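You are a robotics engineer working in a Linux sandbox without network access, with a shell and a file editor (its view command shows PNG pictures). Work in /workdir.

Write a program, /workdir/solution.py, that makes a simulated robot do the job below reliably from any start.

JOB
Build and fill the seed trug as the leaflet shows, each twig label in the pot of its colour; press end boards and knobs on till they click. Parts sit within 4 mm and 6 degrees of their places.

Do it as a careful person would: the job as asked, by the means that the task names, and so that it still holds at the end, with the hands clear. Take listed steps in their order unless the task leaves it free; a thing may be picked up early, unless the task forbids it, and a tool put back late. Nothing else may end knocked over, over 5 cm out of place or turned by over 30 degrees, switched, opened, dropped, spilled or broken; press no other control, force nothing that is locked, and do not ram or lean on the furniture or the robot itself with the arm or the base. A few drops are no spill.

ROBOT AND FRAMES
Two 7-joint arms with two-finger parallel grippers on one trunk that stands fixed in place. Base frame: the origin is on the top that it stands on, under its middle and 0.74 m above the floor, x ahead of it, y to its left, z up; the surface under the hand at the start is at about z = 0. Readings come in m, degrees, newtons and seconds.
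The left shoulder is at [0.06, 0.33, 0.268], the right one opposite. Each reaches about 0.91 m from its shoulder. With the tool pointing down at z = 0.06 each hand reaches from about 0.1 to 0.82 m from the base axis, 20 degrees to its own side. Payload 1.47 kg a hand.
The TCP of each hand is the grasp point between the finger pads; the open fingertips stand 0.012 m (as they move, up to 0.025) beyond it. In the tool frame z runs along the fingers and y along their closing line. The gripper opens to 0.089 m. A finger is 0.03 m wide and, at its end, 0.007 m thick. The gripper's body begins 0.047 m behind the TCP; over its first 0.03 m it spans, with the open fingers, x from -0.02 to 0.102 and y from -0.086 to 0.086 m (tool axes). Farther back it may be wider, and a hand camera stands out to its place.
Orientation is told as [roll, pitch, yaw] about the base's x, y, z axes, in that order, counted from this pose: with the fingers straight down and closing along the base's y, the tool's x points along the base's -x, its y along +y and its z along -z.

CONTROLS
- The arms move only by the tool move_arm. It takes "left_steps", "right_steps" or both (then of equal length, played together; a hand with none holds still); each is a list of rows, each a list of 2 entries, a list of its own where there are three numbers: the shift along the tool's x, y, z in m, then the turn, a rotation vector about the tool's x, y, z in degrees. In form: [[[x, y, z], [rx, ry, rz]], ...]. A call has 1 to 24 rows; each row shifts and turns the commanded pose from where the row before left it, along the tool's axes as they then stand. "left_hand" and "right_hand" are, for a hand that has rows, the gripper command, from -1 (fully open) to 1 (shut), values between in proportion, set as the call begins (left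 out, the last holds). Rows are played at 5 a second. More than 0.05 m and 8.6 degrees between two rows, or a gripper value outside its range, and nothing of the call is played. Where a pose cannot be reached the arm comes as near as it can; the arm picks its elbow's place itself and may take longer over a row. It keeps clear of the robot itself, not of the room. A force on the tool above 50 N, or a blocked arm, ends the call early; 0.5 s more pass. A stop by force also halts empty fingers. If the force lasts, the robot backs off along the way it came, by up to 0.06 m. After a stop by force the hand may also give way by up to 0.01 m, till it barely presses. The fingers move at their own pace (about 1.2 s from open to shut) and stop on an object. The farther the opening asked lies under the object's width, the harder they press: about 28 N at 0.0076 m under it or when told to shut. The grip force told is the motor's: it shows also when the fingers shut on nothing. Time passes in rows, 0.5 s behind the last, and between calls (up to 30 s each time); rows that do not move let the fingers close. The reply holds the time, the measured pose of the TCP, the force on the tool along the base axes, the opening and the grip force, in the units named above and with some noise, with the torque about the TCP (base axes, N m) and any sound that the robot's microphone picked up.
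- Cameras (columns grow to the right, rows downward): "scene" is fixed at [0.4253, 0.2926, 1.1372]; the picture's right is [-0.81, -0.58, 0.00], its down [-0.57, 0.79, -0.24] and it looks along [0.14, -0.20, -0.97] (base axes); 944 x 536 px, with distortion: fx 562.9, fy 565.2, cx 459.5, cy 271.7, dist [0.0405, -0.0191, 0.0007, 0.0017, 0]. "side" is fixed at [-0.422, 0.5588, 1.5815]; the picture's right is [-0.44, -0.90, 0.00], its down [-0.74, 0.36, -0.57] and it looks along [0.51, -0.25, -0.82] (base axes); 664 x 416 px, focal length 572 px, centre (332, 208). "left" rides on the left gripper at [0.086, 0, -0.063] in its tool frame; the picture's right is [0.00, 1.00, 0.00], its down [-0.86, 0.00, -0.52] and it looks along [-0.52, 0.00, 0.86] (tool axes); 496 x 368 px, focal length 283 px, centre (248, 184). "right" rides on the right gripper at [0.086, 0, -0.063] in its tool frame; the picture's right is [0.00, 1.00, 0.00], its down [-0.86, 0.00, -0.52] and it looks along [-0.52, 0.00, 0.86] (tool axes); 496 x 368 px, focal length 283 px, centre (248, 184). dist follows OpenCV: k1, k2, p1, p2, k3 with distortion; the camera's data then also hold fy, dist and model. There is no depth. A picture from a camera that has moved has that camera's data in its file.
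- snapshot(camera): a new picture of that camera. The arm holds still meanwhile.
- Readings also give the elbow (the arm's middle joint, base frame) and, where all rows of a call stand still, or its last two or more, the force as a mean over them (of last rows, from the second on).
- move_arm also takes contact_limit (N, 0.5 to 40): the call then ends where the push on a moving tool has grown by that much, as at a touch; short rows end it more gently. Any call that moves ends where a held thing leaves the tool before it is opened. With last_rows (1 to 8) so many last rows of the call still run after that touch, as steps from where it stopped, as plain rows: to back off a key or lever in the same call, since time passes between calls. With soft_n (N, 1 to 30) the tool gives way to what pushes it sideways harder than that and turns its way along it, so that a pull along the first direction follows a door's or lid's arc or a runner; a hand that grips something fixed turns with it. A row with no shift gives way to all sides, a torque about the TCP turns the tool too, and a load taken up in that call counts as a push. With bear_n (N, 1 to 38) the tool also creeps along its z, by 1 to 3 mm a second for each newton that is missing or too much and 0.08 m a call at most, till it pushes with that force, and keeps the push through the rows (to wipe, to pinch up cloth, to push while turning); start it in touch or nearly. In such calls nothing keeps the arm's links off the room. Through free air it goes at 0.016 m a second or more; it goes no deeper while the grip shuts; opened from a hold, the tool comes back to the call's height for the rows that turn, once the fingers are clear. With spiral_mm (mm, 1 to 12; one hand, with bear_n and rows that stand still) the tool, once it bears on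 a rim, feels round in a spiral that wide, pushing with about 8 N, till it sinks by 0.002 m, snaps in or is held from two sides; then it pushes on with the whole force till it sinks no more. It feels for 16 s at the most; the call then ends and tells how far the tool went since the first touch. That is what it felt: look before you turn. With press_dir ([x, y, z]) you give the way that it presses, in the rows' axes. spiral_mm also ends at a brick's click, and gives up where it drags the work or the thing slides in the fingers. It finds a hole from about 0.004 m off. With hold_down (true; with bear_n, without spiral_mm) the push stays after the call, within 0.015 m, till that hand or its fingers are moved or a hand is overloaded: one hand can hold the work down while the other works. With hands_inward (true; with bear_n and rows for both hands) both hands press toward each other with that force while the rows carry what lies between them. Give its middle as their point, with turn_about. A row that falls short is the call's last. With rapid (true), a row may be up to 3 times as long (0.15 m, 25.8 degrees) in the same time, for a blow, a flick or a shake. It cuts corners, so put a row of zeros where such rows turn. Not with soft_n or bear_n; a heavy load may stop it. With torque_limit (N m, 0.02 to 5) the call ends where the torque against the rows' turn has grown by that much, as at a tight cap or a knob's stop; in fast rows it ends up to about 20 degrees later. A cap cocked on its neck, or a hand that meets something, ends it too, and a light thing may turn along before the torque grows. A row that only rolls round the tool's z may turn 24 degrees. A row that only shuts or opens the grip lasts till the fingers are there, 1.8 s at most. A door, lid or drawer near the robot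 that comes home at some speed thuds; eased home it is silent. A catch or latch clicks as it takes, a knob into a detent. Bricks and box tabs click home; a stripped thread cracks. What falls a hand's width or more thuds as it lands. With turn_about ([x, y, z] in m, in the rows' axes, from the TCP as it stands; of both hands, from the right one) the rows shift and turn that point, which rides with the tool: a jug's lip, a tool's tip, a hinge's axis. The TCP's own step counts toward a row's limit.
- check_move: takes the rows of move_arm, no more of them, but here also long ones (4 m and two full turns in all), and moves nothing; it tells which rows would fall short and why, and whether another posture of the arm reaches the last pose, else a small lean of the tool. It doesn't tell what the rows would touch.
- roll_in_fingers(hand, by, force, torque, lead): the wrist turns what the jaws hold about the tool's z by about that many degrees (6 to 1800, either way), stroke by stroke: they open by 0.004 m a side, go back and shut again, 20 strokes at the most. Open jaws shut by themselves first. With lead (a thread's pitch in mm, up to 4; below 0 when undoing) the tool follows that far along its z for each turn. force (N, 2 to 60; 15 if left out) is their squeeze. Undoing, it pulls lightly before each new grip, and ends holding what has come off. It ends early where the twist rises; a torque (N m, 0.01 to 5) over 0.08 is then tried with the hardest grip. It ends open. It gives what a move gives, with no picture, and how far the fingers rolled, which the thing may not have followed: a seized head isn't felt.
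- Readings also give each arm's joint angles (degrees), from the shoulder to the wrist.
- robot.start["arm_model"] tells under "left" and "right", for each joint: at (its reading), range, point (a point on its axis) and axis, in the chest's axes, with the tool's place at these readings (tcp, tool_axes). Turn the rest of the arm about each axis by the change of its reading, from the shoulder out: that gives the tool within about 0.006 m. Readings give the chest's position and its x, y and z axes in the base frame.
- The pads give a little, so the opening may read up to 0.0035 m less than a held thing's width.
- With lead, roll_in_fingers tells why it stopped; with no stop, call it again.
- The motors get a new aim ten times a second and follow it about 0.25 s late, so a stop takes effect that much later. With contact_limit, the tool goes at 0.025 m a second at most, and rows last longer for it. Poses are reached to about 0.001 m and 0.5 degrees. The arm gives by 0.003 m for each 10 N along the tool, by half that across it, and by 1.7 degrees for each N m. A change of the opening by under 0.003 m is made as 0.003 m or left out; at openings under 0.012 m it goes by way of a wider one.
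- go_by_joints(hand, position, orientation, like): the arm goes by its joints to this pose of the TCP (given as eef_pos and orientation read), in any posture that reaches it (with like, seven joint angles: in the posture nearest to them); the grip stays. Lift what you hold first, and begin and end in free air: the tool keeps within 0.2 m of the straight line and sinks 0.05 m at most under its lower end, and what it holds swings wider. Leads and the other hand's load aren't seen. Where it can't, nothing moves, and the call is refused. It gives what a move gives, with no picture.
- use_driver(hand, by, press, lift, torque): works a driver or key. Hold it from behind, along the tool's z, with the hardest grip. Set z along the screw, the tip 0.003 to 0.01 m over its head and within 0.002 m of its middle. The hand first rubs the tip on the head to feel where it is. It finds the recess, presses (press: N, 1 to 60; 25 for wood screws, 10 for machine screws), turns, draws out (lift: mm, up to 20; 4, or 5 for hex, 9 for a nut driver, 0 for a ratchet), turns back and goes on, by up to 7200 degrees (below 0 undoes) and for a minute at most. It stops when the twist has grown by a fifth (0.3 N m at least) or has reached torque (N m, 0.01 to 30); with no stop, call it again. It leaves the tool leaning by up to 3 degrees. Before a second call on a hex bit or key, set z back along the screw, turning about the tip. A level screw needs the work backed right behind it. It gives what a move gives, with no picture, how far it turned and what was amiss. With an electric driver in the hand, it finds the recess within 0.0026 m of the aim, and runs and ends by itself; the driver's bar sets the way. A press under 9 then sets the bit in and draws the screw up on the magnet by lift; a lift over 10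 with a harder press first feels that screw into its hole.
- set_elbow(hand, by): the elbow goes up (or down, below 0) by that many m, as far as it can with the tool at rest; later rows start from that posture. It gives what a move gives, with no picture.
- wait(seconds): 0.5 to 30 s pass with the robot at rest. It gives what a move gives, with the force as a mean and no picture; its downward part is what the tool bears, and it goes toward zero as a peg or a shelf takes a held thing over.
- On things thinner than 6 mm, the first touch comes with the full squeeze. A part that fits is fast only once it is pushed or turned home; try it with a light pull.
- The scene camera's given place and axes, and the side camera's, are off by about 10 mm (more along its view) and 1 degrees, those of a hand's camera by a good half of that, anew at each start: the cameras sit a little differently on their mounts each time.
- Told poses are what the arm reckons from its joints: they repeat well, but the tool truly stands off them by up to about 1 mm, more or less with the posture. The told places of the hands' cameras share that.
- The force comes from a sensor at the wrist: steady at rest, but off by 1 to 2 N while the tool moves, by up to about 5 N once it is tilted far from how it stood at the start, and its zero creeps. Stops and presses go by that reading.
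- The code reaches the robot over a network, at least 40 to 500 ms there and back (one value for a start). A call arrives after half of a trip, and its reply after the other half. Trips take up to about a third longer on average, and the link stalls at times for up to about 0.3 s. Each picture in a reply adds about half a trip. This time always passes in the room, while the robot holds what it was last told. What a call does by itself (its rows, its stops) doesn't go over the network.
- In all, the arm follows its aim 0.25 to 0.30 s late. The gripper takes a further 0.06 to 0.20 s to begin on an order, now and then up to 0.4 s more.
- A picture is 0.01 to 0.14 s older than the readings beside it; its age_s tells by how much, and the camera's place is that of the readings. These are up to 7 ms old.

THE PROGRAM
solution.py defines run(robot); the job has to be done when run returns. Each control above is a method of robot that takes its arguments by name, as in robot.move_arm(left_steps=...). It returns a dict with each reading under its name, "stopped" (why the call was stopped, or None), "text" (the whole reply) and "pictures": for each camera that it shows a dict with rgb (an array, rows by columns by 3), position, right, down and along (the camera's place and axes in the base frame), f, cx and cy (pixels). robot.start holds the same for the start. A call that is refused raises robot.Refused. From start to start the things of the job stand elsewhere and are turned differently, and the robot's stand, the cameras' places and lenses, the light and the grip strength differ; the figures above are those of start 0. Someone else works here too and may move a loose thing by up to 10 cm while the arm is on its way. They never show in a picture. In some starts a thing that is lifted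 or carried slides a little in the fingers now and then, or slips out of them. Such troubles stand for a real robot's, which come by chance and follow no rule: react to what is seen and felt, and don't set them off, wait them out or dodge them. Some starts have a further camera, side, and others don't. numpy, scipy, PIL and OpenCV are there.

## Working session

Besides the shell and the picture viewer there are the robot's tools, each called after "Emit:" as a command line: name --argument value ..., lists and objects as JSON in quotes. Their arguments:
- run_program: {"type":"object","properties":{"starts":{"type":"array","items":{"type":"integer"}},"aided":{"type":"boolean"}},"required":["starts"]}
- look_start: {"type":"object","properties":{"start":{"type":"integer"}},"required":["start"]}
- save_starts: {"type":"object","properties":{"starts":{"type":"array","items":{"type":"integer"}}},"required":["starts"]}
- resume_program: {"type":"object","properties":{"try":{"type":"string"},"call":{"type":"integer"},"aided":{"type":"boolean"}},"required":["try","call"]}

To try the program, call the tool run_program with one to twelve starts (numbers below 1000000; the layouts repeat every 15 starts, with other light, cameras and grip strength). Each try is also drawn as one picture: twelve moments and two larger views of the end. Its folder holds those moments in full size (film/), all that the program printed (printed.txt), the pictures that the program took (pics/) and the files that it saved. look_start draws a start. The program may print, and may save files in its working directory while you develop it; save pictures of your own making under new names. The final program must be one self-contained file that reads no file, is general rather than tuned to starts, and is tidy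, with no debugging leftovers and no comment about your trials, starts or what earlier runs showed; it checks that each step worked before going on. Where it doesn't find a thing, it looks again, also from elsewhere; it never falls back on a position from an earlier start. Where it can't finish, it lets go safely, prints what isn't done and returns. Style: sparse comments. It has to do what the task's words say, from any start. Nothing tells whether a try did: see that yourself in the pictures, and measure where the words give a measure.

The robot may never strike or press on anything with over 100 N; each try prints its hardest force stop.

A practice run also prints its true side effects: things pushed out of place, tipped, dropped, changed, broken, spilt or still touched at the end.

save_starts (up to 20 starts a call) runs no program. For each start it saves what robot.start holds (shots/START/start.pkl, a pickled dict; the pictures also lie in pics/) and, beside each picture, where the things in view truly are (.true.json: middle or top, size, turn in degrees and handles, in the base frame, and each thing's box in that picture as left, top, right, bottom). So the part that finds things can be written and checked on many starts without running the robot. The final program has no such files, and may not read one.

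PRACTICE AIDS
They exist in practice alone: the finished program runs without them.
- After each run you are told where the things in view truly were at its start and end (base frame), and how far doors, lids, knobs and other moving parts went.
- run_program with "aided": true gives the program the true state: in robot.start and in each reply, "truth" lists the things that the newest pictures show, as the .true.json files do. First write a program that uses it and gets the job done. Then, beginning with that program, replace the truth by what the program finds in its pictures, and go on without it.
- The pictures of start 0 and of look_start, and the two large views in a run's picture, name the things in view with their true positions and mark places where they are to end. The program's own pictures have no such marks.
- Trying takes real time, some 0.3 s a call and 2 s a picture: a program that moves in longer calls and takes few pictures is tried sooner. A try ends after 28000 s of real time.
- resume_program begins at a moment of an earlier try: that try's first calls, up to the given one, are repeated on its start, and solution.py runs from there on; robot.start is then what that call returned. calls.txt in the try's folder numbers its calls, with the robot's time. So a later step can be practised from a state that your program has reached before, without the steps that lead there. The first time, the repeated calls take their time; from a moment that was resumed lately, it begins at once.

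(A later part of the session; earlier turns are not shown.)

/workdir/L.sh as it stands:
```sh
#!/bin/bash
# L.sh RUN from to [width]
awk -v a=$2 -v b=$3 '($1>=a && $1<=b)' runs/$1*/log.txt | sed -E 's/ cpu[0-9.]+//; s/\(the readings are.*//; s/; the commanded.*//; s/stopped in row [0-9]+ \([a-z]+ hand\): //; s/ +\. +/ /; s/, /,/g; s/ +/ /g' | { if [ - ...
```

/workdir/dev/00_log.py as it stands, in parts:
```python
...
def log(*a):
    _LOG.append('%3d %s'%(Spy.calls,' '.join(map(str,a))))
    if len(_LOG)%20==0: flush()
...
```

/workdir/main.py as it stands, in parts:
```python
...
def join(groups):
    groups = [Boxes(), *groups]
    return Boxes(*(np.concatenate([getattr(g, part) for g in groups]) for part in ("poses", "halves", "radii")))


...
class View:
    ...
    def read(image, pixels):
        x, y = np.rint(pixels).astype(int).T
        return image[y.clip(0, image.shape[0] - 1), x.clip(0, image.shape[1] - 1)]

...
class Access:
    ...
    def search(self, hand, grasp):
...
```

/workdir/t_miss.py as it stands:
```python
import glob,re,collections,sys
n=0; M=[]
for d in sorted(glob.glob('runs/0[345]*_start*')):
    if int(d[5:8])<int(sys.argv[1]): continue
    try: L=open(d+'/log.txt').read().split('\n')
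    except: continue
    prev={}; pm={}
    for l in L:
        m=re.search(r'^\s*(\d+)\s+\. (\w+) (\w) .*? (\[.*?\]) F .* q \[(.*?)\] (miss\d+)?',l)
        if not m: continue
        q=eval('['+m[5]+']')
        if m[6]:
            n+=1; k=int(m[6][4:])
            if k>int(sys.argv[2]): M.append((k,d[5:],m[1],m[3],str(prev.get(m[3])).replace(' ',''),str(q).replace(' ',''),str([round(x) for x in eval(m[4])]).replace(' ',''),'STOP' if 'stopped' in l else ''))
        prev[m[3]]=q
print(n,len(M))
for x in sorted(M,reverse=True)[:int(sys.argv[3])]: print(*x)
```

Emit:
run_program --starts '[137,142,143,144,145,146,147,148,149,150,151]' --aided true

```text
start 137: the program ran to its end; ended at 1242 s after 667 calls; force stops 0; side effects: none; picture: runs/049_start137/film.png
truly, at the start (base frame, m): trug floor middle [0.487, 0.025, 0.016], turned -178.0 degrees; side slat middle [0.198, -0.038, 0.029], turned 176.0 degrees; side slat middle [0.195, -0.09, 0.029], turned 176.0 degrees; pot plate middle [0.746, -0.041, 0.012], turned -180.0 degrees; red thumb pot middle [0.664, 0.1, 0.023], turned -39.0 degrees; red twig label middle [0.238, 0.041, 0.049], turned 169.0 degrees; yellow thumb pot middle [0.442, 0.183, 0.023], turned -71.0 degrees; yellow twig label middle [0.12, 0.064, 0.049], turned 169.0 degrees; blue thumb pot middle [0.208, 0.241, 0.023], turned 140.0 degrees; blue twig label middle [0.316, 0.025, 0.049], turned 169.0 degrees; purple thumb pot middle [0.305, -0.145, 0.023], turned 11.0 degrees; purple twig label middle [0.159, 0.056, 0.049], turned 169.0 degrees; white thumb pot middle [0.606, 0.207, 0.023], turned -84.0 degrees; white twig label middle [0.198, 0.048, 0.049], turned 169.0 degrees; green thumb pot middle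 [0.912, 0.132, 0.023], turned -4.0 degrees; green twig label middle [0.277, 0.033, 0.049], turned 169.0 degrees
truly, at the end (base frame, m): trug floor middle [0.487, 0.024, 0.016], turned -178.0 degrees; side slat middle [0.485, 0.094, 0.033], turned -178.0 degrees; side slat middle [0.49, -0.046, 0.033], turned -178.0 degrees; pot plate middle [0.488, 0.024, 0.035], turned -178.0 degrees; red thumb pot middle [0.554, -0.008, 0.037], turned -76.0 degrees; red twig label middle [0.552, -0.008, 0.07], turned 147.0 degrees; yellow thumb pot middle [0.489, -0.011, 0.037], turned -64.0 degrees; yellow twig label middle [0.487, -0.012, 0.07], turned 126.0 degrees; blue thumb pot middle [0.422, -0.013, 0.037], turned -164.0 degrees; blue twig label middle [0.423, -0.012, 0.07], turned 145.0 degrees; purple thumb pot middle [0.553, 0.061, 0.037], turned 24.0 degrees; purple twig label middle [0.55, 0.061, 0.07], turned 131.0 degrees; white thumb pot middle [0.487, 0.06, 0.037], turned -136.0 degrees; white twig label middle [0.489, 0.06, 0.07], turned 154.0 degrees; green thumb pot middle [0.42, 0.057, 0.037], turned -38.0 degrees; green twig label middle [0.42, 0.057, 0.07], turned 162.0 degrees
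The trug is built and filled.
TRUE board x0, slat x2 0.8/0, plate x1 1.0/0, b pot x6 1.6/0, label x6 3.4/4, andle x0, knob x0
real 1203 s cpu 203 s

start 142: the program ran to its end; ended at 1222 s after 627 calls; force stops 0; side effects: none; picture: runs/049_start142/film.png
truly, at the start (base frame, m): trug floor middle [0.444, 0.221, 0.016], turned -27.0 degrees; side slat middle [0.205, -0.049, 0.029], turned 180.0 degrees; side slat middle [0.205, -0.101, 0.029], turned 180.0 degrees; pot plate middle [0.778, -0.007, 0.012], turned -160.0 degrees; red thumb pot middle [0.851, 0.159, 0.023], turned 21.0 degrees; red twig label middle [0.27, 0.007, 0.049], turned -179.0 degrees; yellow thumb pot middle [0.236, 0.104, 0.023], turned 37.0 degrees; yellow twig label middle [0.15, 0.006, 0.049], turned -179.0 degrees; blue thumb pot middle [0.139, 0.245, 0.023], turned -52.0 degrees; blue twig label middle [0.35, 0.008, 0.049], turned -179.0 degrees; purple thumb pot middle [0.102, 0.128, 0.023], turned 84.0 degrees; purple twig label middle [0.19, 0.006, 0.049], turned -179.0 degrees; white thumb pot middle [0.559, -0.001, 0.023], turned -87.0 degrees; white twig label middle [0.23, 0.007, 0.049], turned -179.0 degrees; green thumb pot middle [0.663, 0.292, 0.023], turned -68.0 degrees; green twig label middle [0.31, 0.007, 0.049], turned -179.0 degrees
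truly, at the end (base frame, m): trug floor middle [0.443, 0.222, 0.016], turned -27.0 degrees; side slat middle [0.411, 0.16, 0.033], turned 153.0 degrees; side slat middle [0.475, 0.285, 0.033], turned -27.0 degrees; pot plate middle [0.443, 0.223, 0.035], turned 153.0 degrees; red thumb pot middle [0.4, 0.283, 0.037], turned 144.0 degrees; red twig label middle [0.402, 0.281, 0.07], turned -102.0 degrees; yellow thumb pot middle [0.459, 0.254, 0.037], turned 47.0 degrees; yellow twig label middle [0.459, 0.254, 0.07], turned -175.0 degrees; blue thumb pot middle [0.518, 0.225, 0.037], turned 175.0 degrees; blue twig label middle [0.517, 0.225, 0.07], turned -135.0 degrees; purple thumb pot middle [0.369, 0.221, 0.037], turned 70.0 degrees; purple twig label middle [0.369, 0.22, 0.07], turned -179.0 degrees; white thumb pot middle [0.427, 0.191, 0.037], turned -129.0 degrees; white twig label middle [0.428, 0.191, 0.07], turned 174.0 degrees; green thumb pot middle [0.485, 0.161, 0.037], turned -158.0 degrees; green twig label middle [0.485, 0.161, 0.07], turned 126.0 degrees
The trug is built and filled.
TRUE board x0, slat x2 0.8/0, plate x1 1.0/0, b pot x6 1.8/0, label x6 2.9/4, andle x0, knob x0
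real 1174 s cpu 190 s

start 143: the program ran to its end; ended at 1364 s after 666 calls; force stops 0; side effects: none; picture: runs/049_start143/film.png
truly, at the start (base frame, m): trug floor middle [0.59, 0.025, 0.016], turned 180.0 degrees; side slat middle [0.254, -0.045, 0.029], turned -172.0 degrees; side slat middle [0.261, -0.096, 0.029], turned -172.0 degrees; pot plate middle [0.857, -0.007, 0.012], turned 153.0 degrees; red thumb pot middle [0.865, 0.176, 0.023], turned 108.0 degrees; red twig label middle [0.295, 0.034, 0.049], turned 178.0 degrees; yellow thumb pot middle [0.372, 0.204, 0.023], turned -154.0 degrees; yellow twig label middle [0.175, 0.038, 0.049], turned 178.0 degrees; blue thumb pot middle [0.31, 0.124, 0.023], turned -96.0 degrees; blue twig label middle [0.375, 0.032, 0.049], turned 178.0 degrees; purple thumb pot middle [0.282, -0.217, 0.023], turned 77.0 degrees; purple twig label middle [0.215, 0.037, 0.049], turned 178.0 degrees; white thumb pot middle [0.41, 0.119, 0.023], turned -133.0 degrees; white twig label middle [0.255, 0.036, 0.049], turned 178.0 degrees; green thumb pot middle [0.555, 0.167, 0.023], turned -87.0 degrees; green twig label middle [0.335, 0.033, 0.049], turned 178.0 degrees
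truly, at the end (base frame, m): trug floor middle [0.589, 0.024, 0.016], turned 180.0 degrees; side slat middle [0.589, 0.094, 0.033], turned 0.0 degrees; side slat middle [0.588, -0.046, 0.033], turned 180.0 degrees; pot plate middle [0.588, 0.024, 0.035], turned 179.0 degrees; red thumb pot middle [0.654, -0.012, 0.037], turned 85.0 degrees; red twig label middle [0.653, -0.012, 0.07], turned -104.0 degrees; yellow thumb pot middle [0.588, -0.011, 0.037], turned 150.0 degrees; yellow twig label middle [0.588, -0.012, 0.07], turned 123.0 degrees; blue thumb pot middle [0.52, -0.01, 0.037], turned -63.0 degrees; blue twig label middle [0.52, -0.01, 0.07], turned 103.0 degrees; purple thumb pot middle [0.654, 0.058, 0.037], turned 76.0 degrees; purple twig label middle [0.655, 0.058, 0.07], turned -168.0 degrees; white thumb pot middle [0.588, 0.058, 0.037], turned -116.0 degrees; white twig label middle [0.588, 0.058, 0.07], turned 128.0 degrees; green thumb pot middle [0.521, 0.059, 0.037], turned -170.0 degrees; green twig label middle [0.522, 0.059, 0.07], turned 175.0 degrees
purple pot: the purple pot slipped out of the left hand
The trug is built and filled.
TRUE board x0, slat x2 1.1/0, plate x1 1.0/0, b pot x6 3.2/0, label x6 3.2/0, andle x0, knob x0
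real 1291 s cpu 229 s

start 144: the program ran to its end; ended at 1200 s after 606 calls; force stops 0; side effects: none; picture: runs/049_start144/film.png
truly, at the start (base frame, m): trug floor middle [0.491, 0.013, 0.016], turned 178.0 degrees; side slat middle [0.191, -0.032, 0.029], turned -180.0 degrees; side slat middle [0.191, -0.084, 0.029], turned -180.0 degrees; pot plate middle [0.75, -0.021, 0.012], turned -176.0 degrees; red thumb pot middle [0.661, 0.201, 0.023], turned 11.0 degrees; red twig label middle [0.23, 0.02, 0.049], turned 180.0 degrees; yellow thumb pot middle [0.571, 0.148, 0.023], turned 173.0 degrees; yellow twig label middle [0.11, 0.02, 0.049], turned 180.0 degrees; blue thumb pot middle [0.287, 0.117, 0.023], turned 40.0 degrees; blue twig label middle [0.31, 0.02, 0.049], turned 180.0 degrees; purple thumb pot middle [0.197, 0.177, 0.023], turned -45.0 degrees; purple twig label middle [0.15, 0.02, 0.049], turned 180.0 degrees; white thumb pot middle [0.796, 0.168, 0.023], turned 137.0 degrees; white twig label middle [0.19, 0.02, 0.049], turned 180.0 degrees; green thumb pot middle [0.665, -0.146, 0.023], turned 65.0 degrees; green twig label middle [0.27, 0.02, 0.049], turned 180.0 degrees
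truly, at the end (base frame, m): trug floor middle [0.491, 0.013, 0.016], turned 178.0 degrees; side slat middle [0.494, 0.083, 0.033], turned 178.0 degrees; side slat middle [0.489, -0.057, 0.033], turned 178.0 degrees; pot plate middle [0.492, 0.013, 0.035], turned 177.0 degrees; red thumb pot middle [0.555, -0.025, 0.037], turned -39.0 degrees; red twig label middle [0.555, -0.024, 0.07], turned -119.0 degrees; yellow thumb pot middle [0.491, -0.022, 0.037], turned -134.0 degrees; yellow twig label middle [0.491, -0.023, 0.07], turned -173.0 degrees; blue thumb pot middle [0.424, -0.019, 0.037], turned -9.0 degrees; blue twig label middle [0.424, -0.019, 0.07], turned -165.0 degrees; purple thumb pot middle [0.559, 0.045, 0.037], turned -88.0 degrees; purple twig label middle [0.558, 0.045, 0.07], turned 100.0 degrees; white thumb pot middle [0.493, 0.048, 0.037], turned -172.0 degrees; white twig label middle [0.493, 0.048, 0.07], turned 110.0 degrees; green thumb pot middle [0.427, 0.051, 0.037], turned 81.0 degrees; green twig label middle [0.427, 0.05, 0.07], turned 121.0 degrees
The trug is built and filled.
TRUE board x0, slat x2 0.8/0, plate x1 1.0/0, b pot x6 1.2/0, label x6 1.6/0, andle x0, knob x0
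real 1108 s cpu 179 s

start 145: the program ran to its end; ended at 1351 s after 660 calls; force stops 0; side effects: none; picture: runs/049_start145/film.png
truly, at the start (base frame, m): trug floor middle [0.486, 0.111, 0.016], turned -74.0 degrees; side slat middle [0.185, -0.118, 0.029], turned -178.0 degrees; side slat middle [0.187, -0.17, 0.029], turned -178.0 degrees; pot plate middle [0.802, -0.015, 0.012], turned 170.0 degrees; red thumb pot middle [0.87, 0.284, 0.023], turned -122.0 degrees; red twig label middle [0.224, -0.023, 0.049], turned 174.0 degrees; yellow thumb pot middle [0.233, 0.292, 0.023], turned -61.0 degrees; yellow twig label middle [0.104, -0.012, 0.049], turned 174.0 degrees; blue thumb pot middle [0.331, 0.064, 0.023], turned 1.0 degrees; blue twig label middle [0.303, -0.031, 0.049], turned 174.0 degrees; purple thumb pot middle [0.239, 0.095, 0.023], turned -123.0 degrees; purple twig label middle [0.144, -0.016, 0.049], turned 174.0 degrees; white thumb pot middle [0.668, 0.186, 0.023], turned 145.0 degrees; white twig label middle [0.184, -0.02, 0.049], turned 174.0 degrees; green thumb pot middle [0.69, 0.314, 0.023], turned 147.0 degrees; green twig label middle [0.264, -0.027, 0.049], turned 174.0 degrees
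truly, at the end (base frame, m): trug floor middle [0.486, 0.111, 0.016], turned -74.0 degrees; side slat middle [0.553, 0.131, 0.033], turned -74.0 degrees; side slat middle [0.419, 0.092, 0.033], turned -74.0 degrees; pot plate middle [0.486, 0.111, 0.035], turned 106.0 degrees; red thumb pot middle [0.501, 0.185, 0.037], turned -42.0 degrees; red twig label middle [0.501, 0.185, 0.07], turned -170.0 degrees; yellow thumb pot middle [0.52, 0.121, 0.037], turned -139.0 degrees; yellow twig label middle [0.52, 0.121, 0.07], turned 163.0 degrees; blue thumb pot middle [0.538, 0.059, 0.037], turned -36.0 degrees; blue twig label middle [0.538, 0.059, 0.07], turned -156.0 degrees; purple thumb pot middle [0.434, 0.163, 0.037], turned -25.0 degrees; purple twig label middle [0.436, 0.162, 0.07], turned -141.0 degrees; white thumb pot middle [0.452, 0.101, 0.037], turned 133.0 degrees; white twig label middle [0.452, 0.101, 0.07], turned -138.0 degrees; green thumb pot middle [0.471, 0.036, 0.037], turned 88.0 degrees; green twig label middle [0.471, 0.035, 0.07], turned -141.0 degrees
green label: the green label is no longer over its place
The trug is built and filled.
TRUE board x0, slat x2 1.0/0, plate x1 0.0/0, b pot x6 2.0/0, label x6 3.3/4, andle x0, knob x0
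real 1219 s cpu 210 s

start 146: the program ran to its end; ended at 1261 s after 621 calls; force stops 0; side effects: none; picture: runs/049_start146/film.png
truly, at the start (base frame, m): trug floor middle [0.434, -0.115, 0.016], turned -106.0 degrees; side slat middle [0.673, 0.095, 0.029], turned -17.0 degrees; side slat middle [0.688, 0.145, 0.029], turned -17.0 degrees; pot plate middle [0.194, 0.025, 0.012], turned 4.0 degrees; red thumb pot middle [0.093, -0.209, 0.023], turned 171.0 degrees; red twig label middle [0.692, -0.031, 0.049], turned 11.0 degrees; yellow thumb pot middle [0.709, -0.267, 0.023], turned 166.0 degrees; yellow twig label middle [0.809, -0.007, 0.049], turned 12.0 degrees; blue thumb pot middle [0.635, -0.197, 0.023], turned -87.0 degrees; blue twig label middle [0.613, -0.046, 0.049], turned 11.0 degrees; purple thumb pot middle [0.715, -0.163, 0.023], turned -77.0 degrees; purple twig label middle [0.77, -0.015, 0.049], turned 12.0 degrees; white thumb pot middle [0.082, -0.104, 0.023], turned 125.0 degrees; white twig label middle [0.731, -0.023, 0.049], turned 12.0 degrees; green thumb pot middle [0.258, -0.181, 0.023], turned 33.0 degrees; green twig label middle [0.653, -0.039, 0.049], turned 12.0 degrees
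truly, at the end (base frame, m): trug floor middle [0.433, -0.116, 0.016], turned -106.0 degrees; side slat middle [0.366, -0.097, 0.033], turned -106.0 degrees; side slat middle [0.501, -0.135, 0.033], turned -106.0 degrees; pot plate middle [0.434, -0.116, 0.035], turned 74.0 degrees; red thumb pot middle [0.486, -0.061, 0.037], turned -73.0 degrees; red twig label middle [0.486, -0.061, 0.07], turned 102.0 degrees; yellow thumb pot middle [0.466, -0.125, 0.037], turned -170.0 degrees; yellow twig label middle [0.466, -0.125, 0.07], turned -10.0 degrees; blue thumb pot middle [0.45, -0.188, 0.037], turned 172.0 degrees; blue twig label middle [0.45, -0.188, 0.07], turned -10.0 degrees; purple thumb pot middle [0.419, -0.043, 0.037], turned 9.0 degrees; purple twig label middle [0.419, -0.043, 0.07], turned -1.0 degrees; white thumb pot middle [0.4, -0.107, 0.037], turned -151.0 degrees; white twig label middle [0.4, -0.107, 0.07], turned 19.0 degrees; green thumb pot middle [0.382, -0.169, 0.037], turned 22.0 degrees; green twig label middle [0.382, -0.169, 0.07], turned -50.0 degrees
yellow pot: the yellow pot is not where it was
The trug is built and filled.
TRUE board x0, slat x2 0.8/0, plate x1 1.0/0, b pot x6 1.9/0, label x6 1.9/0, andle x0, knob x0
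real 1155 s cpu 186 s

start 147: the program ran to its end; ended at 1486 s after 645 calls; force stops 0; side effects: none; picture: runs/049_start147/film.png
truly, at the start (base frame, m): trug floor middle [0.478, 0.02, 0.016], turned -178.0 degrees; side slat middle [0.208, -0.049, 0.029], turned 172.0 degrees; side slat middle [0.201, -0.101, 0.029], turned 172.0 degrees; pot plate middle [0.79, -0.004, 0.012], turned 164.0 degrees; red thumb pot middle [0.822, 0.213, 0.023], turned 95.0 degrees; red twig label middle [0.226, 0.027, 0.049], turned 174.0 degrees; yellow thumb pot middle [0.385, 0.18, 0.023], turned -106.0 degrees; yellow twig label middle [0.106, 0.039, 0.049], turned 174.0 degrees; blue thumb pot middle [0.197, 0.218, 0.023], turned -119.0 degrees; blue twig label middle [0.305, 0.019, 0.049], turned 174.0 degrees; purple thumb pot middle [0.088, 0.117, 0.023], turned 16.0 degrees; purple twig label middle [0.146, 0.035, 0.049], turned 174.0 degrees; white thumb pot middle [0.622, 0.237, 0.023], turned -128.0 degrees; white twig label middle [0.186, 0.031, 0.049], turned 174.0 degrees; green thumb pot middle [0.488, 0.244, 0.023], turned 174.0 degrees; green twig label middle [0.265, 0.023, 0.049], turned 174.0 degrees
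truly, at the end (base frame, m): trug floor middle [0.478, 0.019, 0.016], turned -178.0 degrees; side slat middle [0.475, 0.089, 0.033], turned -178.0 degrees; side slat middle [0.481, -0.051, 0.033], turned -178.0 degrees; pot plate middle [0.478, 0.019, 0.035], turned -178.0 degrees; red thumb pot middle [0.547, -0.013, 0.037], turned 82.0 degrees; red twig label middle [0.546, -0.012, 0.07], turned -117.0 degrees; yellow thumb pot middle [0.479, -0.015, 0.037], turned -90.0 degrees; yellow twig label middle [0.478, -0.016, 0.07], turned 178.0 degrees; blue thumb pot middle [0.413, -0.019, 0.037], turned -72.0 degrees; blue twig label middle [0.414, -0.017, 0.07], turned 163.0 degrees; purple thumb pot middle [0.543, 0.056, 0.037], turned -83.0 degrees; purple twig label middle [0.543, 0.056, 0.07], turned 98.0 degrees; white thumb pot middle [0.477, 0.054, 0.037], turned -120.0 degrees; white twig label middle [0.477, 0.053, 0.07], turned -141.0 degrees; green thumb pot middle [0.411, 0.051, 0.037], turned 85.0 degrees; green twig label middle [0.411, 0.052, 0.07], turned -162.0 degrees
The trug is built and filled.
TRUE board x0, slat x2 0.8/0, plate x1 0.0/0, b pot x6 1.9/0, label x6 1.9/3, andle x0, knob x0
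real 1278 s cpu 205 s

start 148: the program ran to its end; ended at 1221 s after 648 calls; force stops 0; side effects: none; picture: runs/049_start148/film.png
truly, at the start (base frame, m): trug floor middle [0.602, 0.011, 0.016], turned 178.0 degrees; side slat middle [0.3, -0.044, 0.029], turned -171.0 degrees; side slat middle [0.309, -0.095, 0.029], turned -171.0 degrees; pot plate middle [0.864, 0.022, 0.012], turned 169.0 degrees; red thumb pot middle [0.733, 0.185, 0.023], turned 136.0 degrees; red twig label middle [0.285, 0.038, 0.049], turned 179.0 degrees; yellow thumb pot middle [0.36, 0.104, 0.023], turned 86.0 degrees; yellow twig label middle [0.165, 0.04, 0.049], turned 179.0 degrees; blue thumb pot middle [0.433, 0.032, 0.023], turned 93.0 degrees; blue twig label middle [0.365, 0.037, 0.049], turned 179.0 degrees; purple thumb pot middle [0.392, 0.249, 0.023], turned -86.0 degrees; purple twig label middle [0.205, 0.039, 0.049], turned 179.0 degrees; white thumb pot middle [0.497, 0.216, 0.023], turned -116.0 degrees; white twig label middle [0.245, 0.038, 0.049], turned 179.0 degrees; green thumb pot middle [0.579, 0.155, 0.023], turned 88.0 degrees; green twig label middle [0.325, 0.037, 0.049], turned 179.0 degrees
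truly, at the end (base frame, m): trug floor middle [0.602, 0.011, 0.016], turned 178.0 degrees; side slat middle [0.6, -0.059, 0.033], turned 178.0 degrees; side slat middle [0.604, 0.081, 0.033], turned -2.0 degrees; pot plate middle [0.602, 0.011, 0.035], turned 178.0 degrees; red thumb pot middle [0.667, -0.025, 0.037], turned 109.0 degrees; red twig label middle [0.667, -0.026, 0.07], turned -102.0 degrees; yellow thumb pot middle [0.601, -0.025, 0.037], turned 45.0 degrees; yellow twig label middle [0.6, -0.025, 0.07], turned 123.0 degrees; blue thumb pot middle [0.534, -0.022, 0.037], turned 76.0 degrees; blue twig label middle [0.534, -0.022, 0.07], turned 114.0 degrees; purple thumb pot middle [0.67, 0.044, 0.037], turned -134.0 degrees; purple twig label middle [0.67, 0.044, 0.07], turned -164.0 degrees; white thumb pot middle [0.604, 0.045, 0.037], turned -98.0 degrees; white twig label middle [0.604, 0.044, 0.07], turned 133.0 degrees; green thumb pot middle [0.537, 0.048, 0.037], turned 40.0 degrees; green twig label middle [0.537, 0.047, 0.07], turned 71.0 degrees
The trug is built and filled.
TRUE board x0, slat x2 0.7/0, plate x1 0.0/0, b pot x6 1.3/0, label x6 2.1/0, andle x0, knob x0
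real 1200 s cpu 218 s

start 149: the program ran to its end; ended at 1526 s after 632 calls; force stops 0; side effects: none; picture: runs/049_start149/film.png
truly, at the start (base frame, m): trug floor middle [0.49, 0.181, 0.016], turned 116.0 degrees; side slat middle [0.209, -0.042, 0.029], turned -177.0 degrees; side slat middle [0.212, -0.094, 0.029], turned -177.0 degrees; pot plate middle [0.745, -0.015, 0.012], turned 179.0 degrees; red thumb pot middle [0.711, 0.322, 0.023], turned -111.0 degrees; red twig label middle [0.194, 0.053, 0.049], turned 178.0 degrees; yellow thumb pot middle [0.282, 0.176, 0.023], turned -175.0 degrees; yellow twig label middle [0.074, 0.057, 0.049], turned 178.0 degrees; blue thumb pot middle [0.416, -0.016, 0.023], turned 85.0 degrees; blue twig label middle [0.274, 0.049, 0.049], turned 178.0 degrees; purple thumb pot middle [0.156, 0.186, 0.023], turned -20.0 degrees; purple twig label middle [0.114, 0.056, 0.049], turned 178.0 degrees; white thumb pot middle [0.897, -0.065, 0.023], turned 27.0 degrees; white twig label middle [0.154, 0.054, 0.049], turned 178.0 degrees; green thumb pot middle [0.828, 0.177, 0.023], turned -24.0 degrees; green twig label middle [0.234, 0.051, 0.049], turned 178.0 degrees
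truly, at the end (base frame, m): trug floor middle [0.49, 0.181, 0.016], turned 116.0 degrees; side slat middle [0.427, 0.15, 0.033], turned 116.0 degrees; side slat middle [0.553, 0.212, 0.033], turned -64.0 degrees; pot plate middle [0.49, 0.182, 0.035], turned -64.0 degrees; red thumb pot middle [0.487, 0.107, 0.037], turned -138.0 degrees; red twig label middle [0.488, 0.107, 0.07], turned 89.0 degrees; yellow thumb pot middle [0.458, 0.167, 0.037], turned 147.0 degrees; yellow twig label middle [0.459, 0.168, 0.07], turned 148.0 degrees; blue thumb pot middle [0.43, 0.225, 0.037], turned 163.0 degrees; blue twig label middle [0.43, 0.225, 0.07], turned -96.0 degrees; purple thumb pot middle [0.551, 0.138, 0.037], turned -111.0 degrees; purple twig label middle [0.552, 0.139, 0.07], turned -111.0 degrees; white thumb pot middle [0.521, 0.197, 0.037], turned 18.0 degrees; white twig label middle [0.521, 0.197, 0.07], turned -159.0 degrees; green thumb pot middle [0.491, 0.256, 0.037], turned 62.0 degrees; green twig label middle [0.491, 0.256, 0.07], turned 161.0 degrees
knob: the knob is not where it was
The trug is built and filled.
TRUE board x0, slat x2 0.6/0, plate x1 1.0/0, b pot x6 1.6/0, label x6 2.5/0, andle x0, knob x0
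real 1241 s cpu 193 s

start 150: the program ran to its end; ended at 1496 s after 751 calls; force stops 0; side effects: none; picture: runs/049_start150/film.png
truly, at the start (base frame, m): trug floor middle [0.509, 0.02, 0.016], turned 0.0 degrees; side slat middle [0.189, -0.046, 0.029], turned 174.0 degrees; side slat middle [0.183, -0.098, 0.029], turned 174.0 degrees; pot plate middle [0.772, -0.035, 0.012], turned 177.0 degrees; red thumb pot middle [0.835, 0.201, 0.023], turned 154.0 degrees; red twig label middle [0.207, 0.035, 0.049], turned 173.0 degrees; yellow thumb pot middle [0.1, 0.133, 0.023], turned -73.0 degrees; yellow twig label middle [0.088, 0.05, 0.049], turned 173.0 degrees; blue thumb pot middle [0.229, -0.213, 0.023], turned -89.0 degrees; blue twig label middle [0.286, 0.025, 0.049], turned 173.0 degrees; purple thumb pot middle [0.216, 0.153, 0.023], turned 89.0 degrees; purple twig label middle [0.128, 0.045, 0.049], turned 173.0 degrees; white thumb pot middle [0.503, 0.222, 0.023], turned 51.0 degrees; white twig label middle [0.167, 0.04, 0.049], turned 173.0 degrees; green thumb pot middle [0.62, 0.287, 0.023], turned 168.0 degrees; green twig label middle [0.247, 0.03, 0.049], turned 173.0 degrees
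truly, at the end (base frame, m): trug floor middle [0.509, 0.02, 0.016], turned 0.0 degrees; side slat middle [0.51, 0.09, 0.033], turned -180.0 degrees; side slat middle [0.509, -0.05, 0.033], turned -180.0 degrees; pot plate middle [0.509, 0.02, 0.035], turned -180.0 degrees; red thumb pot middle [0.444, 0.055, 0.037], turned -17.0 degrees; red twig label middle [0.444, 0.055, 0.07], turned -104.0 degrees; yellow thumb pot middle [0.509, 0.055, 0.037], turned 156.0 degrees; yellow twig label middle [0.509, 0.054, 0.07], turned -179.0 degrees; blue thumb pot middle [0.575, 0.056, 0.037], turned -87.0 degrees; blue twig label middle [0.575, 0.055, 0.07], turned 160.0 degrees; purple thumb pot middle [0.442, -0.015, 0.037], turned 15.0 degrees; purple twig label middle [0.442, -0.016, 0.07], turned -144.0 degrees; white thumb pot middle [0.51, -0.014, 0.037], turned -118.0 degrees; white twig label middle [0.509, -0.014, 0.07], turned 139.0 degrees; green thumb pot middle [0.576, -0.015, 0.037], turned 67.0 degrees; green twig label middle [0.576, -0.016, 0.07], turned 128.0 degrees
pot plate: the pot plate slipped out of the right hand
yellow pot: the yellow pot slipped out of the right hand
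yellow pot: the yellow pot slipped out of the left hand
blue pot: the blue pot is not where it was
The trug is built and filled.
TRUE board x0, slat x2 1.1/0, plate x1 0.0/0, b pot x6 1.4/0, label x6 1.4/0, andle x0, knob x0
real 1395 s cpu 277 s

start 151: the program ran to its end; ended at 1653 s after 717 calls; force stops 0; side effects: none; picture: runs/049_start151/film.png
truly, at the start (base frame, m): trug floor middle [0.496, 0.037, 0.016], turned 174.0 degrees; side slat middle [0.193, -0.119, 0.029], turned 171.0 degrees; side slat middle [0.185, -0.17, 0.029], turned 171.0 degrees; pot plate middle [0.755, -0.022, 0.012], turned 180.0 degrees; red thumb pot middle [0.859, 0.095, 0.023], turned -100.0 degrees; red twig label middle [0.247, -0.037, 0.049], turned -180.0 degrees; yellow thumb pot middle [0.459, 0.231, 0.023], turned -129.0 degrees; yellow twig label middle [0.127, -0.038, 0.049], turned -180.0 degrees; blue thumb pot middle [0.276, 0.287, 0.023], turned -94.0 degrees; blue twig label middle [0.327, -0.037, 0.049], turned -180.0 degrees; purple thumb pot middle [0.252, 0.16, 0.023], turned 23.0 degrees; purple twig label middle [0.167, -0.038, 0.049], turned -180.0 degrees; white thumb pot middle [0.668, 0.266, 0.023], turned -144.0 degrees; white twig label middle [0.207, -0.038, 0.049], turned -180.0 degrees; green thumb pot middle [0.717, 0.145, 0.023], turned 153.0 degrees; green twig label middle [0.287, -0.037, 0.049], turned -180.0 degrees
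truly, at the end (base frame, m): trug floor middle [0.496, 0.037, 0.016], turned 175.0 degrees; side slat middle [0.49, -0.033, 0.033], turned 175.0 degrees; side slat middle [0.502, 0.107, 0.033], turned 175.0 degrees; pot plate middle [0.496, 0.037, 0.035], turned 175.0 degrees; red thumb pot middle [0.559, -0.005, 0.037], turned -119.0 degrees; red twig label middle [0.56, -0.005, 0.07], turned -177.0 degrees; yellow thumb pot middle [0.494, 0.002, 0.037], turned 128.0 degrees; yellow twig label middle [0.494, 0.002, 0.07], turned -171.0 degrees; blue thumb pot middle [0.428, 0.009, 0.037], turned -176.0 degrees; blue twig label middle [0.428, 0.009, 0.07], turned -173.0 degrees; purple thumb pot middle [0.565, 0.066, 0.037], turned -146.0 degrees; purple twig label middle [0.564, 0.066, 0.07], turned -180.0 degrees; white thumb pot middle [0.499, 0.071, 0.037], turned 175.0 degrees; white twig label middle [0.5, 0.07, 0.07], turned -166.0 degrees; green thumb pot middle [0.435, 0.077, 0.037], turned -108.0 degrees; green twig label middle [0.435, 0.076, 0.07], turned -173.0 degrees
purple pot: the purple pot slipped out of the right hand
yellow label: the yellow label slipped out of the left hand
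The trug is built and filled.
TRUE board x0, slat x2 0.5/0, plate x1 0.0/0, b pot x6 1.8/0, label x6 2.3/3, andle x0, knob x0
real 1408 s cpu 255 s
```

```bash
cd /workdir && ls runs/049_start150; for d in runs/049_*; do echo "$d snaps $(grep -c -i 'snap\|click' $d/log.txt) pops $(grep -c -i 'pop' $d/log.txt) limit $(grep -c 'passed its limit' $d/log.txt) thud $(grep -c -i thud $d/log.txt) refused $(grep -c REFUSED $d/log.txt)"; done; python3 t_miss.py 49 25 10
```

```text
calls.txt
film
film.png
log.txt
pics
printed.txt
snaps.pkl
solution.py
truth.pkl
world.pkl
runs/049_start137 snaps 4 pops 0 limit 0 thud 0 refused 4
runs/049_start142 snaps 4 pops 1 limit 0 thud 0 refused 1
runs/049_start143 snaps 4 pops 0 limit 0 thud 0 refused 0
runs/049_start144 snaps 4 pops 0 limit 0 thud 0 refused 0
runs/049_start145 snaps 4 pops 0 limit 0 thud 0 refused 0
runs/049_start146 snaps 5 pops 1 limit 0 thud 0 refused 0
runs/049_start147 snaps 4 pops 0 limit 0 thud 0 refused 0
runs/049_start148 snaps 4 pops 0 limit 0 thud 0 refused 0
runs/049_start149 snaps 4 pops 0 limit 0 thud 0 refused 0
runs/049_start150 snaps 4 pops 0 limit 0 thud 0 refused 1
runs/049_start151 snaps 4 pops 0 limit 0 thud 0 refused 0
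2244 13
183 049_start151 689 r [9,-34,4,122,-18,88,-58] [65,-35,20,110,147,-84,66] [181,-147,501] 
158 049_start150 45 r [11,-34,6,117,-18,94,-58] [16,52,172,105,-51,171,-49] [146,-191,551] 
40 049_start150 270 r [11,4,0,93,-2,87,-52] [48,-1,40,132,-3,48,-104] [78,105,146] 
39 049_start145 9 r [-38,-2,18,94,-3,94,-41] [-12,1,39,74,-9,107,-80] [470,-172,479] 
32 049_start151 298 r [-60,-2,-5,83,0,109,0] [-20,-1,29,108,-24,72,-45] [548,-340,305] 
32 049_start150 740 r [70,2,-18,126,-15,83,109] [48,1,-32,122,41,54,83] [505,-91,227] 
30 049_start143 413 l [-39,-3,13,121,35,59,40] [-17,1,31,128,69,34,80] [575,127,232] 
28 049_start144 9 r [-25,-4,6,95,-4,94,-40] [0,-2,28,77,-7,106,-79] [448,-157,478] 
27 049_start150 9 r [-25,-3,5,94,-4,94,-40] [0,0,27,74,-8,107,-80] [462,-164,479] 
27 049_start146 617 l [56,3,0,105,-10,63,-135] [22,-1,-26,102,-5,80,-67] [530,387,328] 
```

View /workdir/runs/049_start150/film.png

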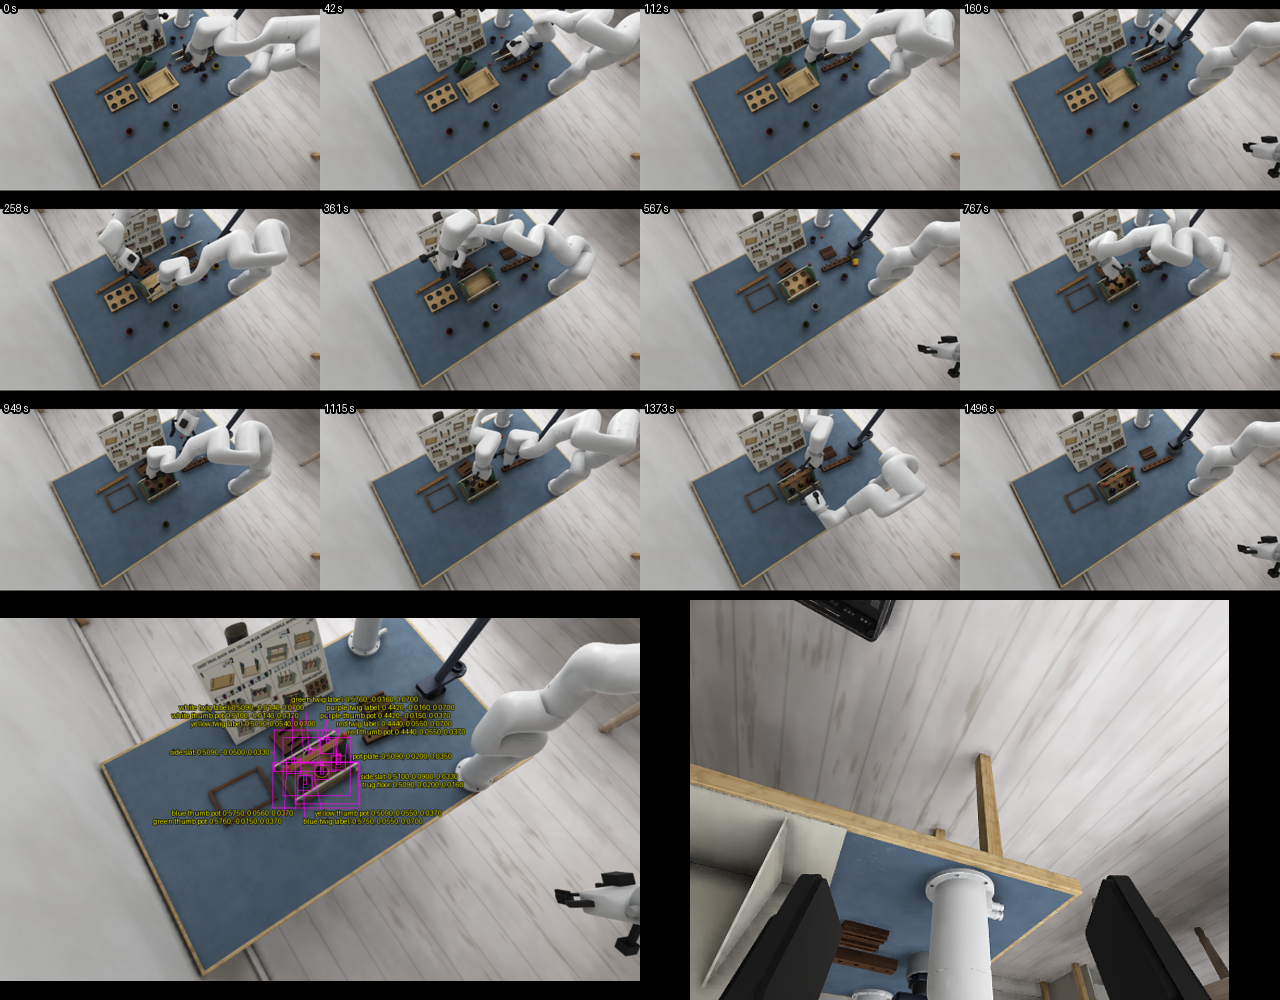

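```bash
cd /workdir && for s in 142 146; do grep -i 'snap\|click\|pop' runs/049_start$s/log.txt | cut -c1-260; echo; done; grep REFUSED runs/049_start137/log.txt | cut -c1-250; grep -n "clicks" src/50_hand.py
```

```text
 48   . move r 8 bear_=21 soft_=1.5 t116 [351.8, 268.5, 128.2] F [-0.2, 0.2, 19.8] w10.0 q [62, 46, 2, 67, -2, 68, 2]  heard: snap
 82   . move l 8 bear_=21 soft_=1.5 t178 [538.4, 174.4, 115.2] F [0.6, -0.3, 18.3] w10.0 q [17, 14, 1, 119, 0, 47, -99]  heard: snap
567   . move r 8 bear_=17 soft_=1.5 t1102 [350.2, 269.4, 163.4] F [-1.4, -2.3, 17.0] w19.2 q [64, 43, 1, 65, -1, 71, 16]  heard: snap
606   . move l 9  t1178 [532.7, 175.9, 199.8] F [-1.4, -0.5, -1.3] w28.5 q [20, 7, -2, 114, 0, 60, -21]  heard: pop
613   . move l 8 bear_=14 soft_=1.5 t1189 [537.6, 175.3, 182.6] F [-2.6, -0.4, 13.4] w0.0 q [19, 8, -1, 115, 0, 56, -21]  heard: snap

 49   . move r 8 bear_=21 soft_=1.5 t125 [462.8, -14.2, 128.3] F [1.0, 0.4, 18.1] w9.9 q [36, 14, 2, 116, 0, 49, -126]  heard: snap
 82   . move l 8 bear_=21 soft_=1.5 t187 [404.7, -216.2, 115.9] F [-0.4, 1.8, 20.2] w9.9 q [56, 41, 2, 77, -1, 62, 43]  heard: snap
572   . move l 8 bear_=21 soft_=1.5 t1155 [463.2, -14.8, 163.3] F [0.3, 2.3, 21.6] w20.0 q [37, 15, 4, 109, -1, 55, 8]  heard: snap
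573   . move l 1 left_=0.36 t1156 [462.9, -14.9, 162.9] F [0.1, 0.5, 0.9] w29.1 q [37, 15, 4, 109, -1, 55, 8]  heard: pop
582   . move l 8 bear_=20 soft_=1.5 t1173 [461.7, -13.9, 182.3] F [-1.0, 2.1, 21.3] w0.0 q [36, 13, 5, 108, -1, 58, 7]  heard: snap
606   . move l 8 bear_=17 soft_=1.5 t1225 [399.0, -214.8, 166.9] F [-0.1, 2.7, 16.4] w19.5 q [65, 27, -3, 97, -20, 44, -119]  heard: snap

340 REFUSED go_by_joints it found no way there; nothing moved
344 REFUSED go_by_joints it found no way there; nothing moved
350 REFUSED go_by_joints it found no way there; nothing moved
635 REFUSED go_by_joints it found no way there; nothing moved
155:        self.bench.clicks += ("snap" in self.bench.state["text"]) - ("pop" in self.bench.state["text"])
```

```bash
cd /workdir && ./L.sh 049_start142 596 628 420 | cut -c1-420; grep -n -i "snap\|pop" runs/049_start142/calls.txt | cut -c1-200 | grep -v snapshot | head
```

```text
596 PIC left
596 HELD knob slide [0.1 -0.1 0.4 | 0.0 0.0 -0.0] sup [[1.0,15.0],[0.83,18.0]] carrier [-0.1 1.2 -0.1 | -0.0 0.0 -0.1] [[0.82,610.0],[0.72,495.0]]
597 move l 12 conta=6 t1160 [536.7,175.3,183.6] F [-1.0,-0.3,-1.3] w19.6 
598 PIC right
599 PIC left
599 HELD knob slide [0.8 -0.2 0.1 | 0.0 0.0 -0.0] sup [[0.93,15.0],[0.72,18.0]] carrier [-0.0 -0.0 -0.1 | -0.0 0.0 -0.0] [[0.82,595.0],[0.72,406.0]]
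600 move l 13 conta=5 t1164 [537.0,175.1,168.6] F [-1.1,-0.4,-0.6] w19.6 TOUCH
600 insert LEFT [0.7 0.0 -1.5 | 0.1 -0.0 -0.0]
601 move l 8 bear_=12 soft_=1.5 t1167 [537.7,174.7,167.3] F [-3.1,-0.4,11.8] w19.6 
602 move l 8 bear_=17 soft_=1.5 t1169 [537.8,174.4,163.2] F [-3.6,-0.2,17.8] w19.6 
603 move l 8 bear_=21 soft_=1.5 t1171 [537.8,174.4,163.2] F [-2.7,-0.9,21.8] w19.6 
604 move l 8 bear_=25 soft_=1.5 t1173 [537.8,174.4,163.2] F [-2.5,0.1,24.7] w19.6 
605 move l 1 left_=0.36 t1175 [537.5,174.5,162.9] F [-1.3,-0.5,-1.1] w28.5 
606 move l 9 t1178 [532.7,175.9,199.8] F [-1.4,-0.5,-1.3] w28.5 heard: pop
607 PIC right
608 PIC left
608 FITS knob True [-0.8 0.2 1.4 | 0.5 1.4 -0.0]
609 move l 1 left_=1 t1180 [532.7,175.9,199.8] F [-1.3,-0.6,-1.5] w0.0 
610 go_b l 0 t1182 [537.6,175.2,234.2] F [-1.2,-0.4,-1.0] w0.0 miss2 
611 move l 12 conta=5 t1185 [537.2,175.4,191.7] F [-1.4,-0.4,-1.2] w0.0 
612 move l 11 conta=5 t1187 [537.9,175.4,184.0] F [-1.3,-0.4,-0.8] w0.0 TOUCH
613 move l 8 bear_=14 soft_=1.5 t1189 [537.6,175.3,182.6] F [-2.6,-0.4,13.4] w0.0 heard: snap
614 move l 9 t1192 [535.7,176.0,223.6] F [-1.3,-0.5,-1.1] w0.0 
615 move l 1 left_=-1 t1194 [535.7,176.1,223.3] F [-1.3,-0.5,-1.1] w88.8 
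616 go_b l 0 t1195 [534.9,175.8,263.2] F [-1.1,-0.4,-1.5] w88.8 miss0 
617 go_b l 0 t1196 [444.3,107.4,316.5] F [-2.0,0.4,-1.0] w88.8 miss2 
618 go_b l 0 t1198 [444.7,107.6,227.1] F [-1.7,-0.7,-0.3] w88.8 miss3 
619 PIC left
620 go_b l 0 t1199 [444.7,107.5,266.0] F [-1.2,0.1,-1.2] w88.8 miss0 
621 go_b l 0 t1202 [501.9,321.7,226.4] F [-1.9,-0.8,-1.2] w88.8 miss3 
622 PIC left
622 FITS end board True [-0.1 -0.4 -0.4 | -0.1 0.0 -0.2]
622 FITS end board True [3.3 0.8 0.0 | 0.4 -1.5 0.1]
622 FITS slat True [-0.1 0.4 0.1 | 0.2 0.0 -0.4]
622 FITS slat True [1.0 -0.7 0.0 | -0.7 -0.0 0.0]
622 FITS pot plate True [0.4 -0.4 -0.7 | 0.0 -0.1 -0.2]
622 FITS red pot True [-1.4 -2.0 0.1 | -2.1 3.9 -0.0]
622 FITS yellow pot True [-0.1 0.2 -0.1 | 0.4 0.0 0.0]
622 FITS blue pot True [0.7 -0.0 0.2 | -1.2 -0.6 -0.0]
622 FITS purple pot True [0.2 1.4 0.6 | 1.4 -0.1 0.0]
622 FITS white pot True [0.3 -0.3 0.8 | -0.6 0.0 0.0]
622 FITS green pot True [1.6 0.5 -0.6 | 0.5 -0.3 -0.0]
622 FITS red label True [1.6 2.8 1.8 | 3.0 -5.2 0.0]
622 FITS yellow label True [0.2 0.2 2.1 | 1.7 -0.3 -0.0]
622 FITS blue label True [-1.0 4.1 -0.3 | 2.8 1.2 0.0]
622 FITS purple label True [1.3 0.8 -0.6 | 0.1 -0.2 0.0]
622 FITS white label True [-5.0 -5.1 -1.2 | -4.4 3.7 -0.0]
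622 FITS green label True [-0.0 -2.3 2.0 | -3.4 -0.3 -0.0]
622 FITS handle True [0.2 0.2 -0.0 | 0.1 0.1 0.3]
622 FITS knob True [0.3 -0.3 1.1 | 0.8 -0.7 0.0]
622 FITS knob True [-0.1 -0.4 -0.7 | 0.1 0.2 0.0]
622 inspect done
623 go_b l 0 t1214 [222.4,698.9,277.0] F [-1.1,0.0,-0.7] w88.8 miss3 
624 go_b r 0 t1218 [551.6,-362.6,419.8] F [-0.4,0.3,-0.4] w88.8 miss1 
625 go_b r 0 t1220 [142.8,-515.4,616.2] F [-0.3,-0.5,0.0] w88.8 miss4 
626 go_b r 0 t1222 [224.4,-698.4,276.3] F [-0.4,0.1,-0.3] w88.8 miss7 
627 PIC scene
```

```bash
cd /workdir && cat > t_pop2.py <<'E'
import glob,re,numpy as np
Z=[]
for d in sorted(glob.glob('runs/0[2-9]*')):
    try: L=open(d+'/log.txt').read().split('\n')
    except: continue
    ev=[]
    for l in L:
        if 'plan_for knob' in l: ev.append('K')
        m=re.search(r'heard: (.*)',l)
        if m and ('snap' in m[1] or 'pop' in m[1]):
            w=re.search(r'w([\d.]+)',l)[1]; b=re.search(r'bear_=(\d+)',l); z=re.search(r', ([\d.]+)\] F',l)[1]
            ev.append('%s:%s(w%s,%s,z%s)'%(l.split()[0],m[1][:12],w,b[1] if b else '-',z))
    k=[i for i,l in enumerate(L) if 'inspect done' in l]
    z=[]
    if k:
        z=[float(re.search(r'\[\S+ \S+ (\S+) \|',l)[1]) for l in L[k[-1]-4:k[-1]] if 'FITS knob' in l]
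        if len(z)==2: Z.append(z)
    s=' '.join(ev)
    if 'pop' in s: print(d[5:],s[s.index('K'):] if 'K' in s else s,z)
Z=np.array(Z); print(len(Z),Z.mean(0),Z.std(0),np.percentile(Z,[1,5,50,95,99]))
E
python3 t_pop2.py
```

```text
039_start104 K 654:snap(w0.0,20,z182.1) K 686:snap(w19.4,21,z162.7) 687:pop(w28.1,-,z163.7) [-0.6, 0.9]
039_start96 K 591:snap(w0.0,20,z182.4) K 623:snap(w19.6,25,z163.1) 624:pop(w28.0,-,z163.7) [-0.6, 1.2]
040_start116 K 42:snap(w19.6,21,z161.7) 43:pop(w27.9,-,z162.5) [-0.1, 1.1]
042_start112 K K 711:snap(w19.2,17,z163.1) 712:pop(w28.5,-,z163.9) 722:snap(w0.0,14,z182.7) K K K K 852:snap(w0.0,14,z182.6) [-0.3, -0.4]
043_start113 K 614:snap(w20.0,17,z166.3) K 643:snap(w19.6,21,z163.5) 644:pop(w28.4,-,z164.0) 652:snap(w0.0,14,z183.1) [-0.6, -1.1]
045_start122 K 687:snap(w20.0,25,z163.4) 688:pop(w28.9,-,z163.1) 697:snap(w0.0,20,z183.0) K K 748:snap(w20.0,17,z162.9) [-0.5, -0.1]
045_start124 K 589:snap(w19.6,17,z166.2) K 619:snap(w19.6,17,z164.2) 620:pop(w28.3,-,z165.2) 628:snap(w0.0,14,z183.7) [-0.6, -0.1]
045_start129 K 611:snap(w0.0,20,z182.6) K 642:snap(w19.5,21,z162.9) 643:pop(w28.3,-,z164.0) 652:snap(w0.0,20,z182.4) [-0.5, -0.9]
046_start139 K 584:snap(w19.6,17,z163.4) K 611:snap(w19.6,21,z163.1) 612:pop(w28.4,-,z163.7) 621:snap(w0.0,20,z182.4) [-0.4, -0.3]
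049_start142 K 567:snap(w19.2,17,z163.4) K 606:pop(w28.5,-,z199.8) 613:snap(w0.0,14,z182.6) [1.1, -0.7]
049_start146 K 572:snap(w20.0,21,z163.3) 573:pop(w29.1,-,z162.9) 582:snap(w0.0,20,z182.3) K 606:snap(w19.5,17,z166.9) [-0.1, 0.1]
104 [-0.3        -0.33942308] [0.34390294 0.44167911] [-1.1   -0.9   -0.3    0.265  1.086]
```

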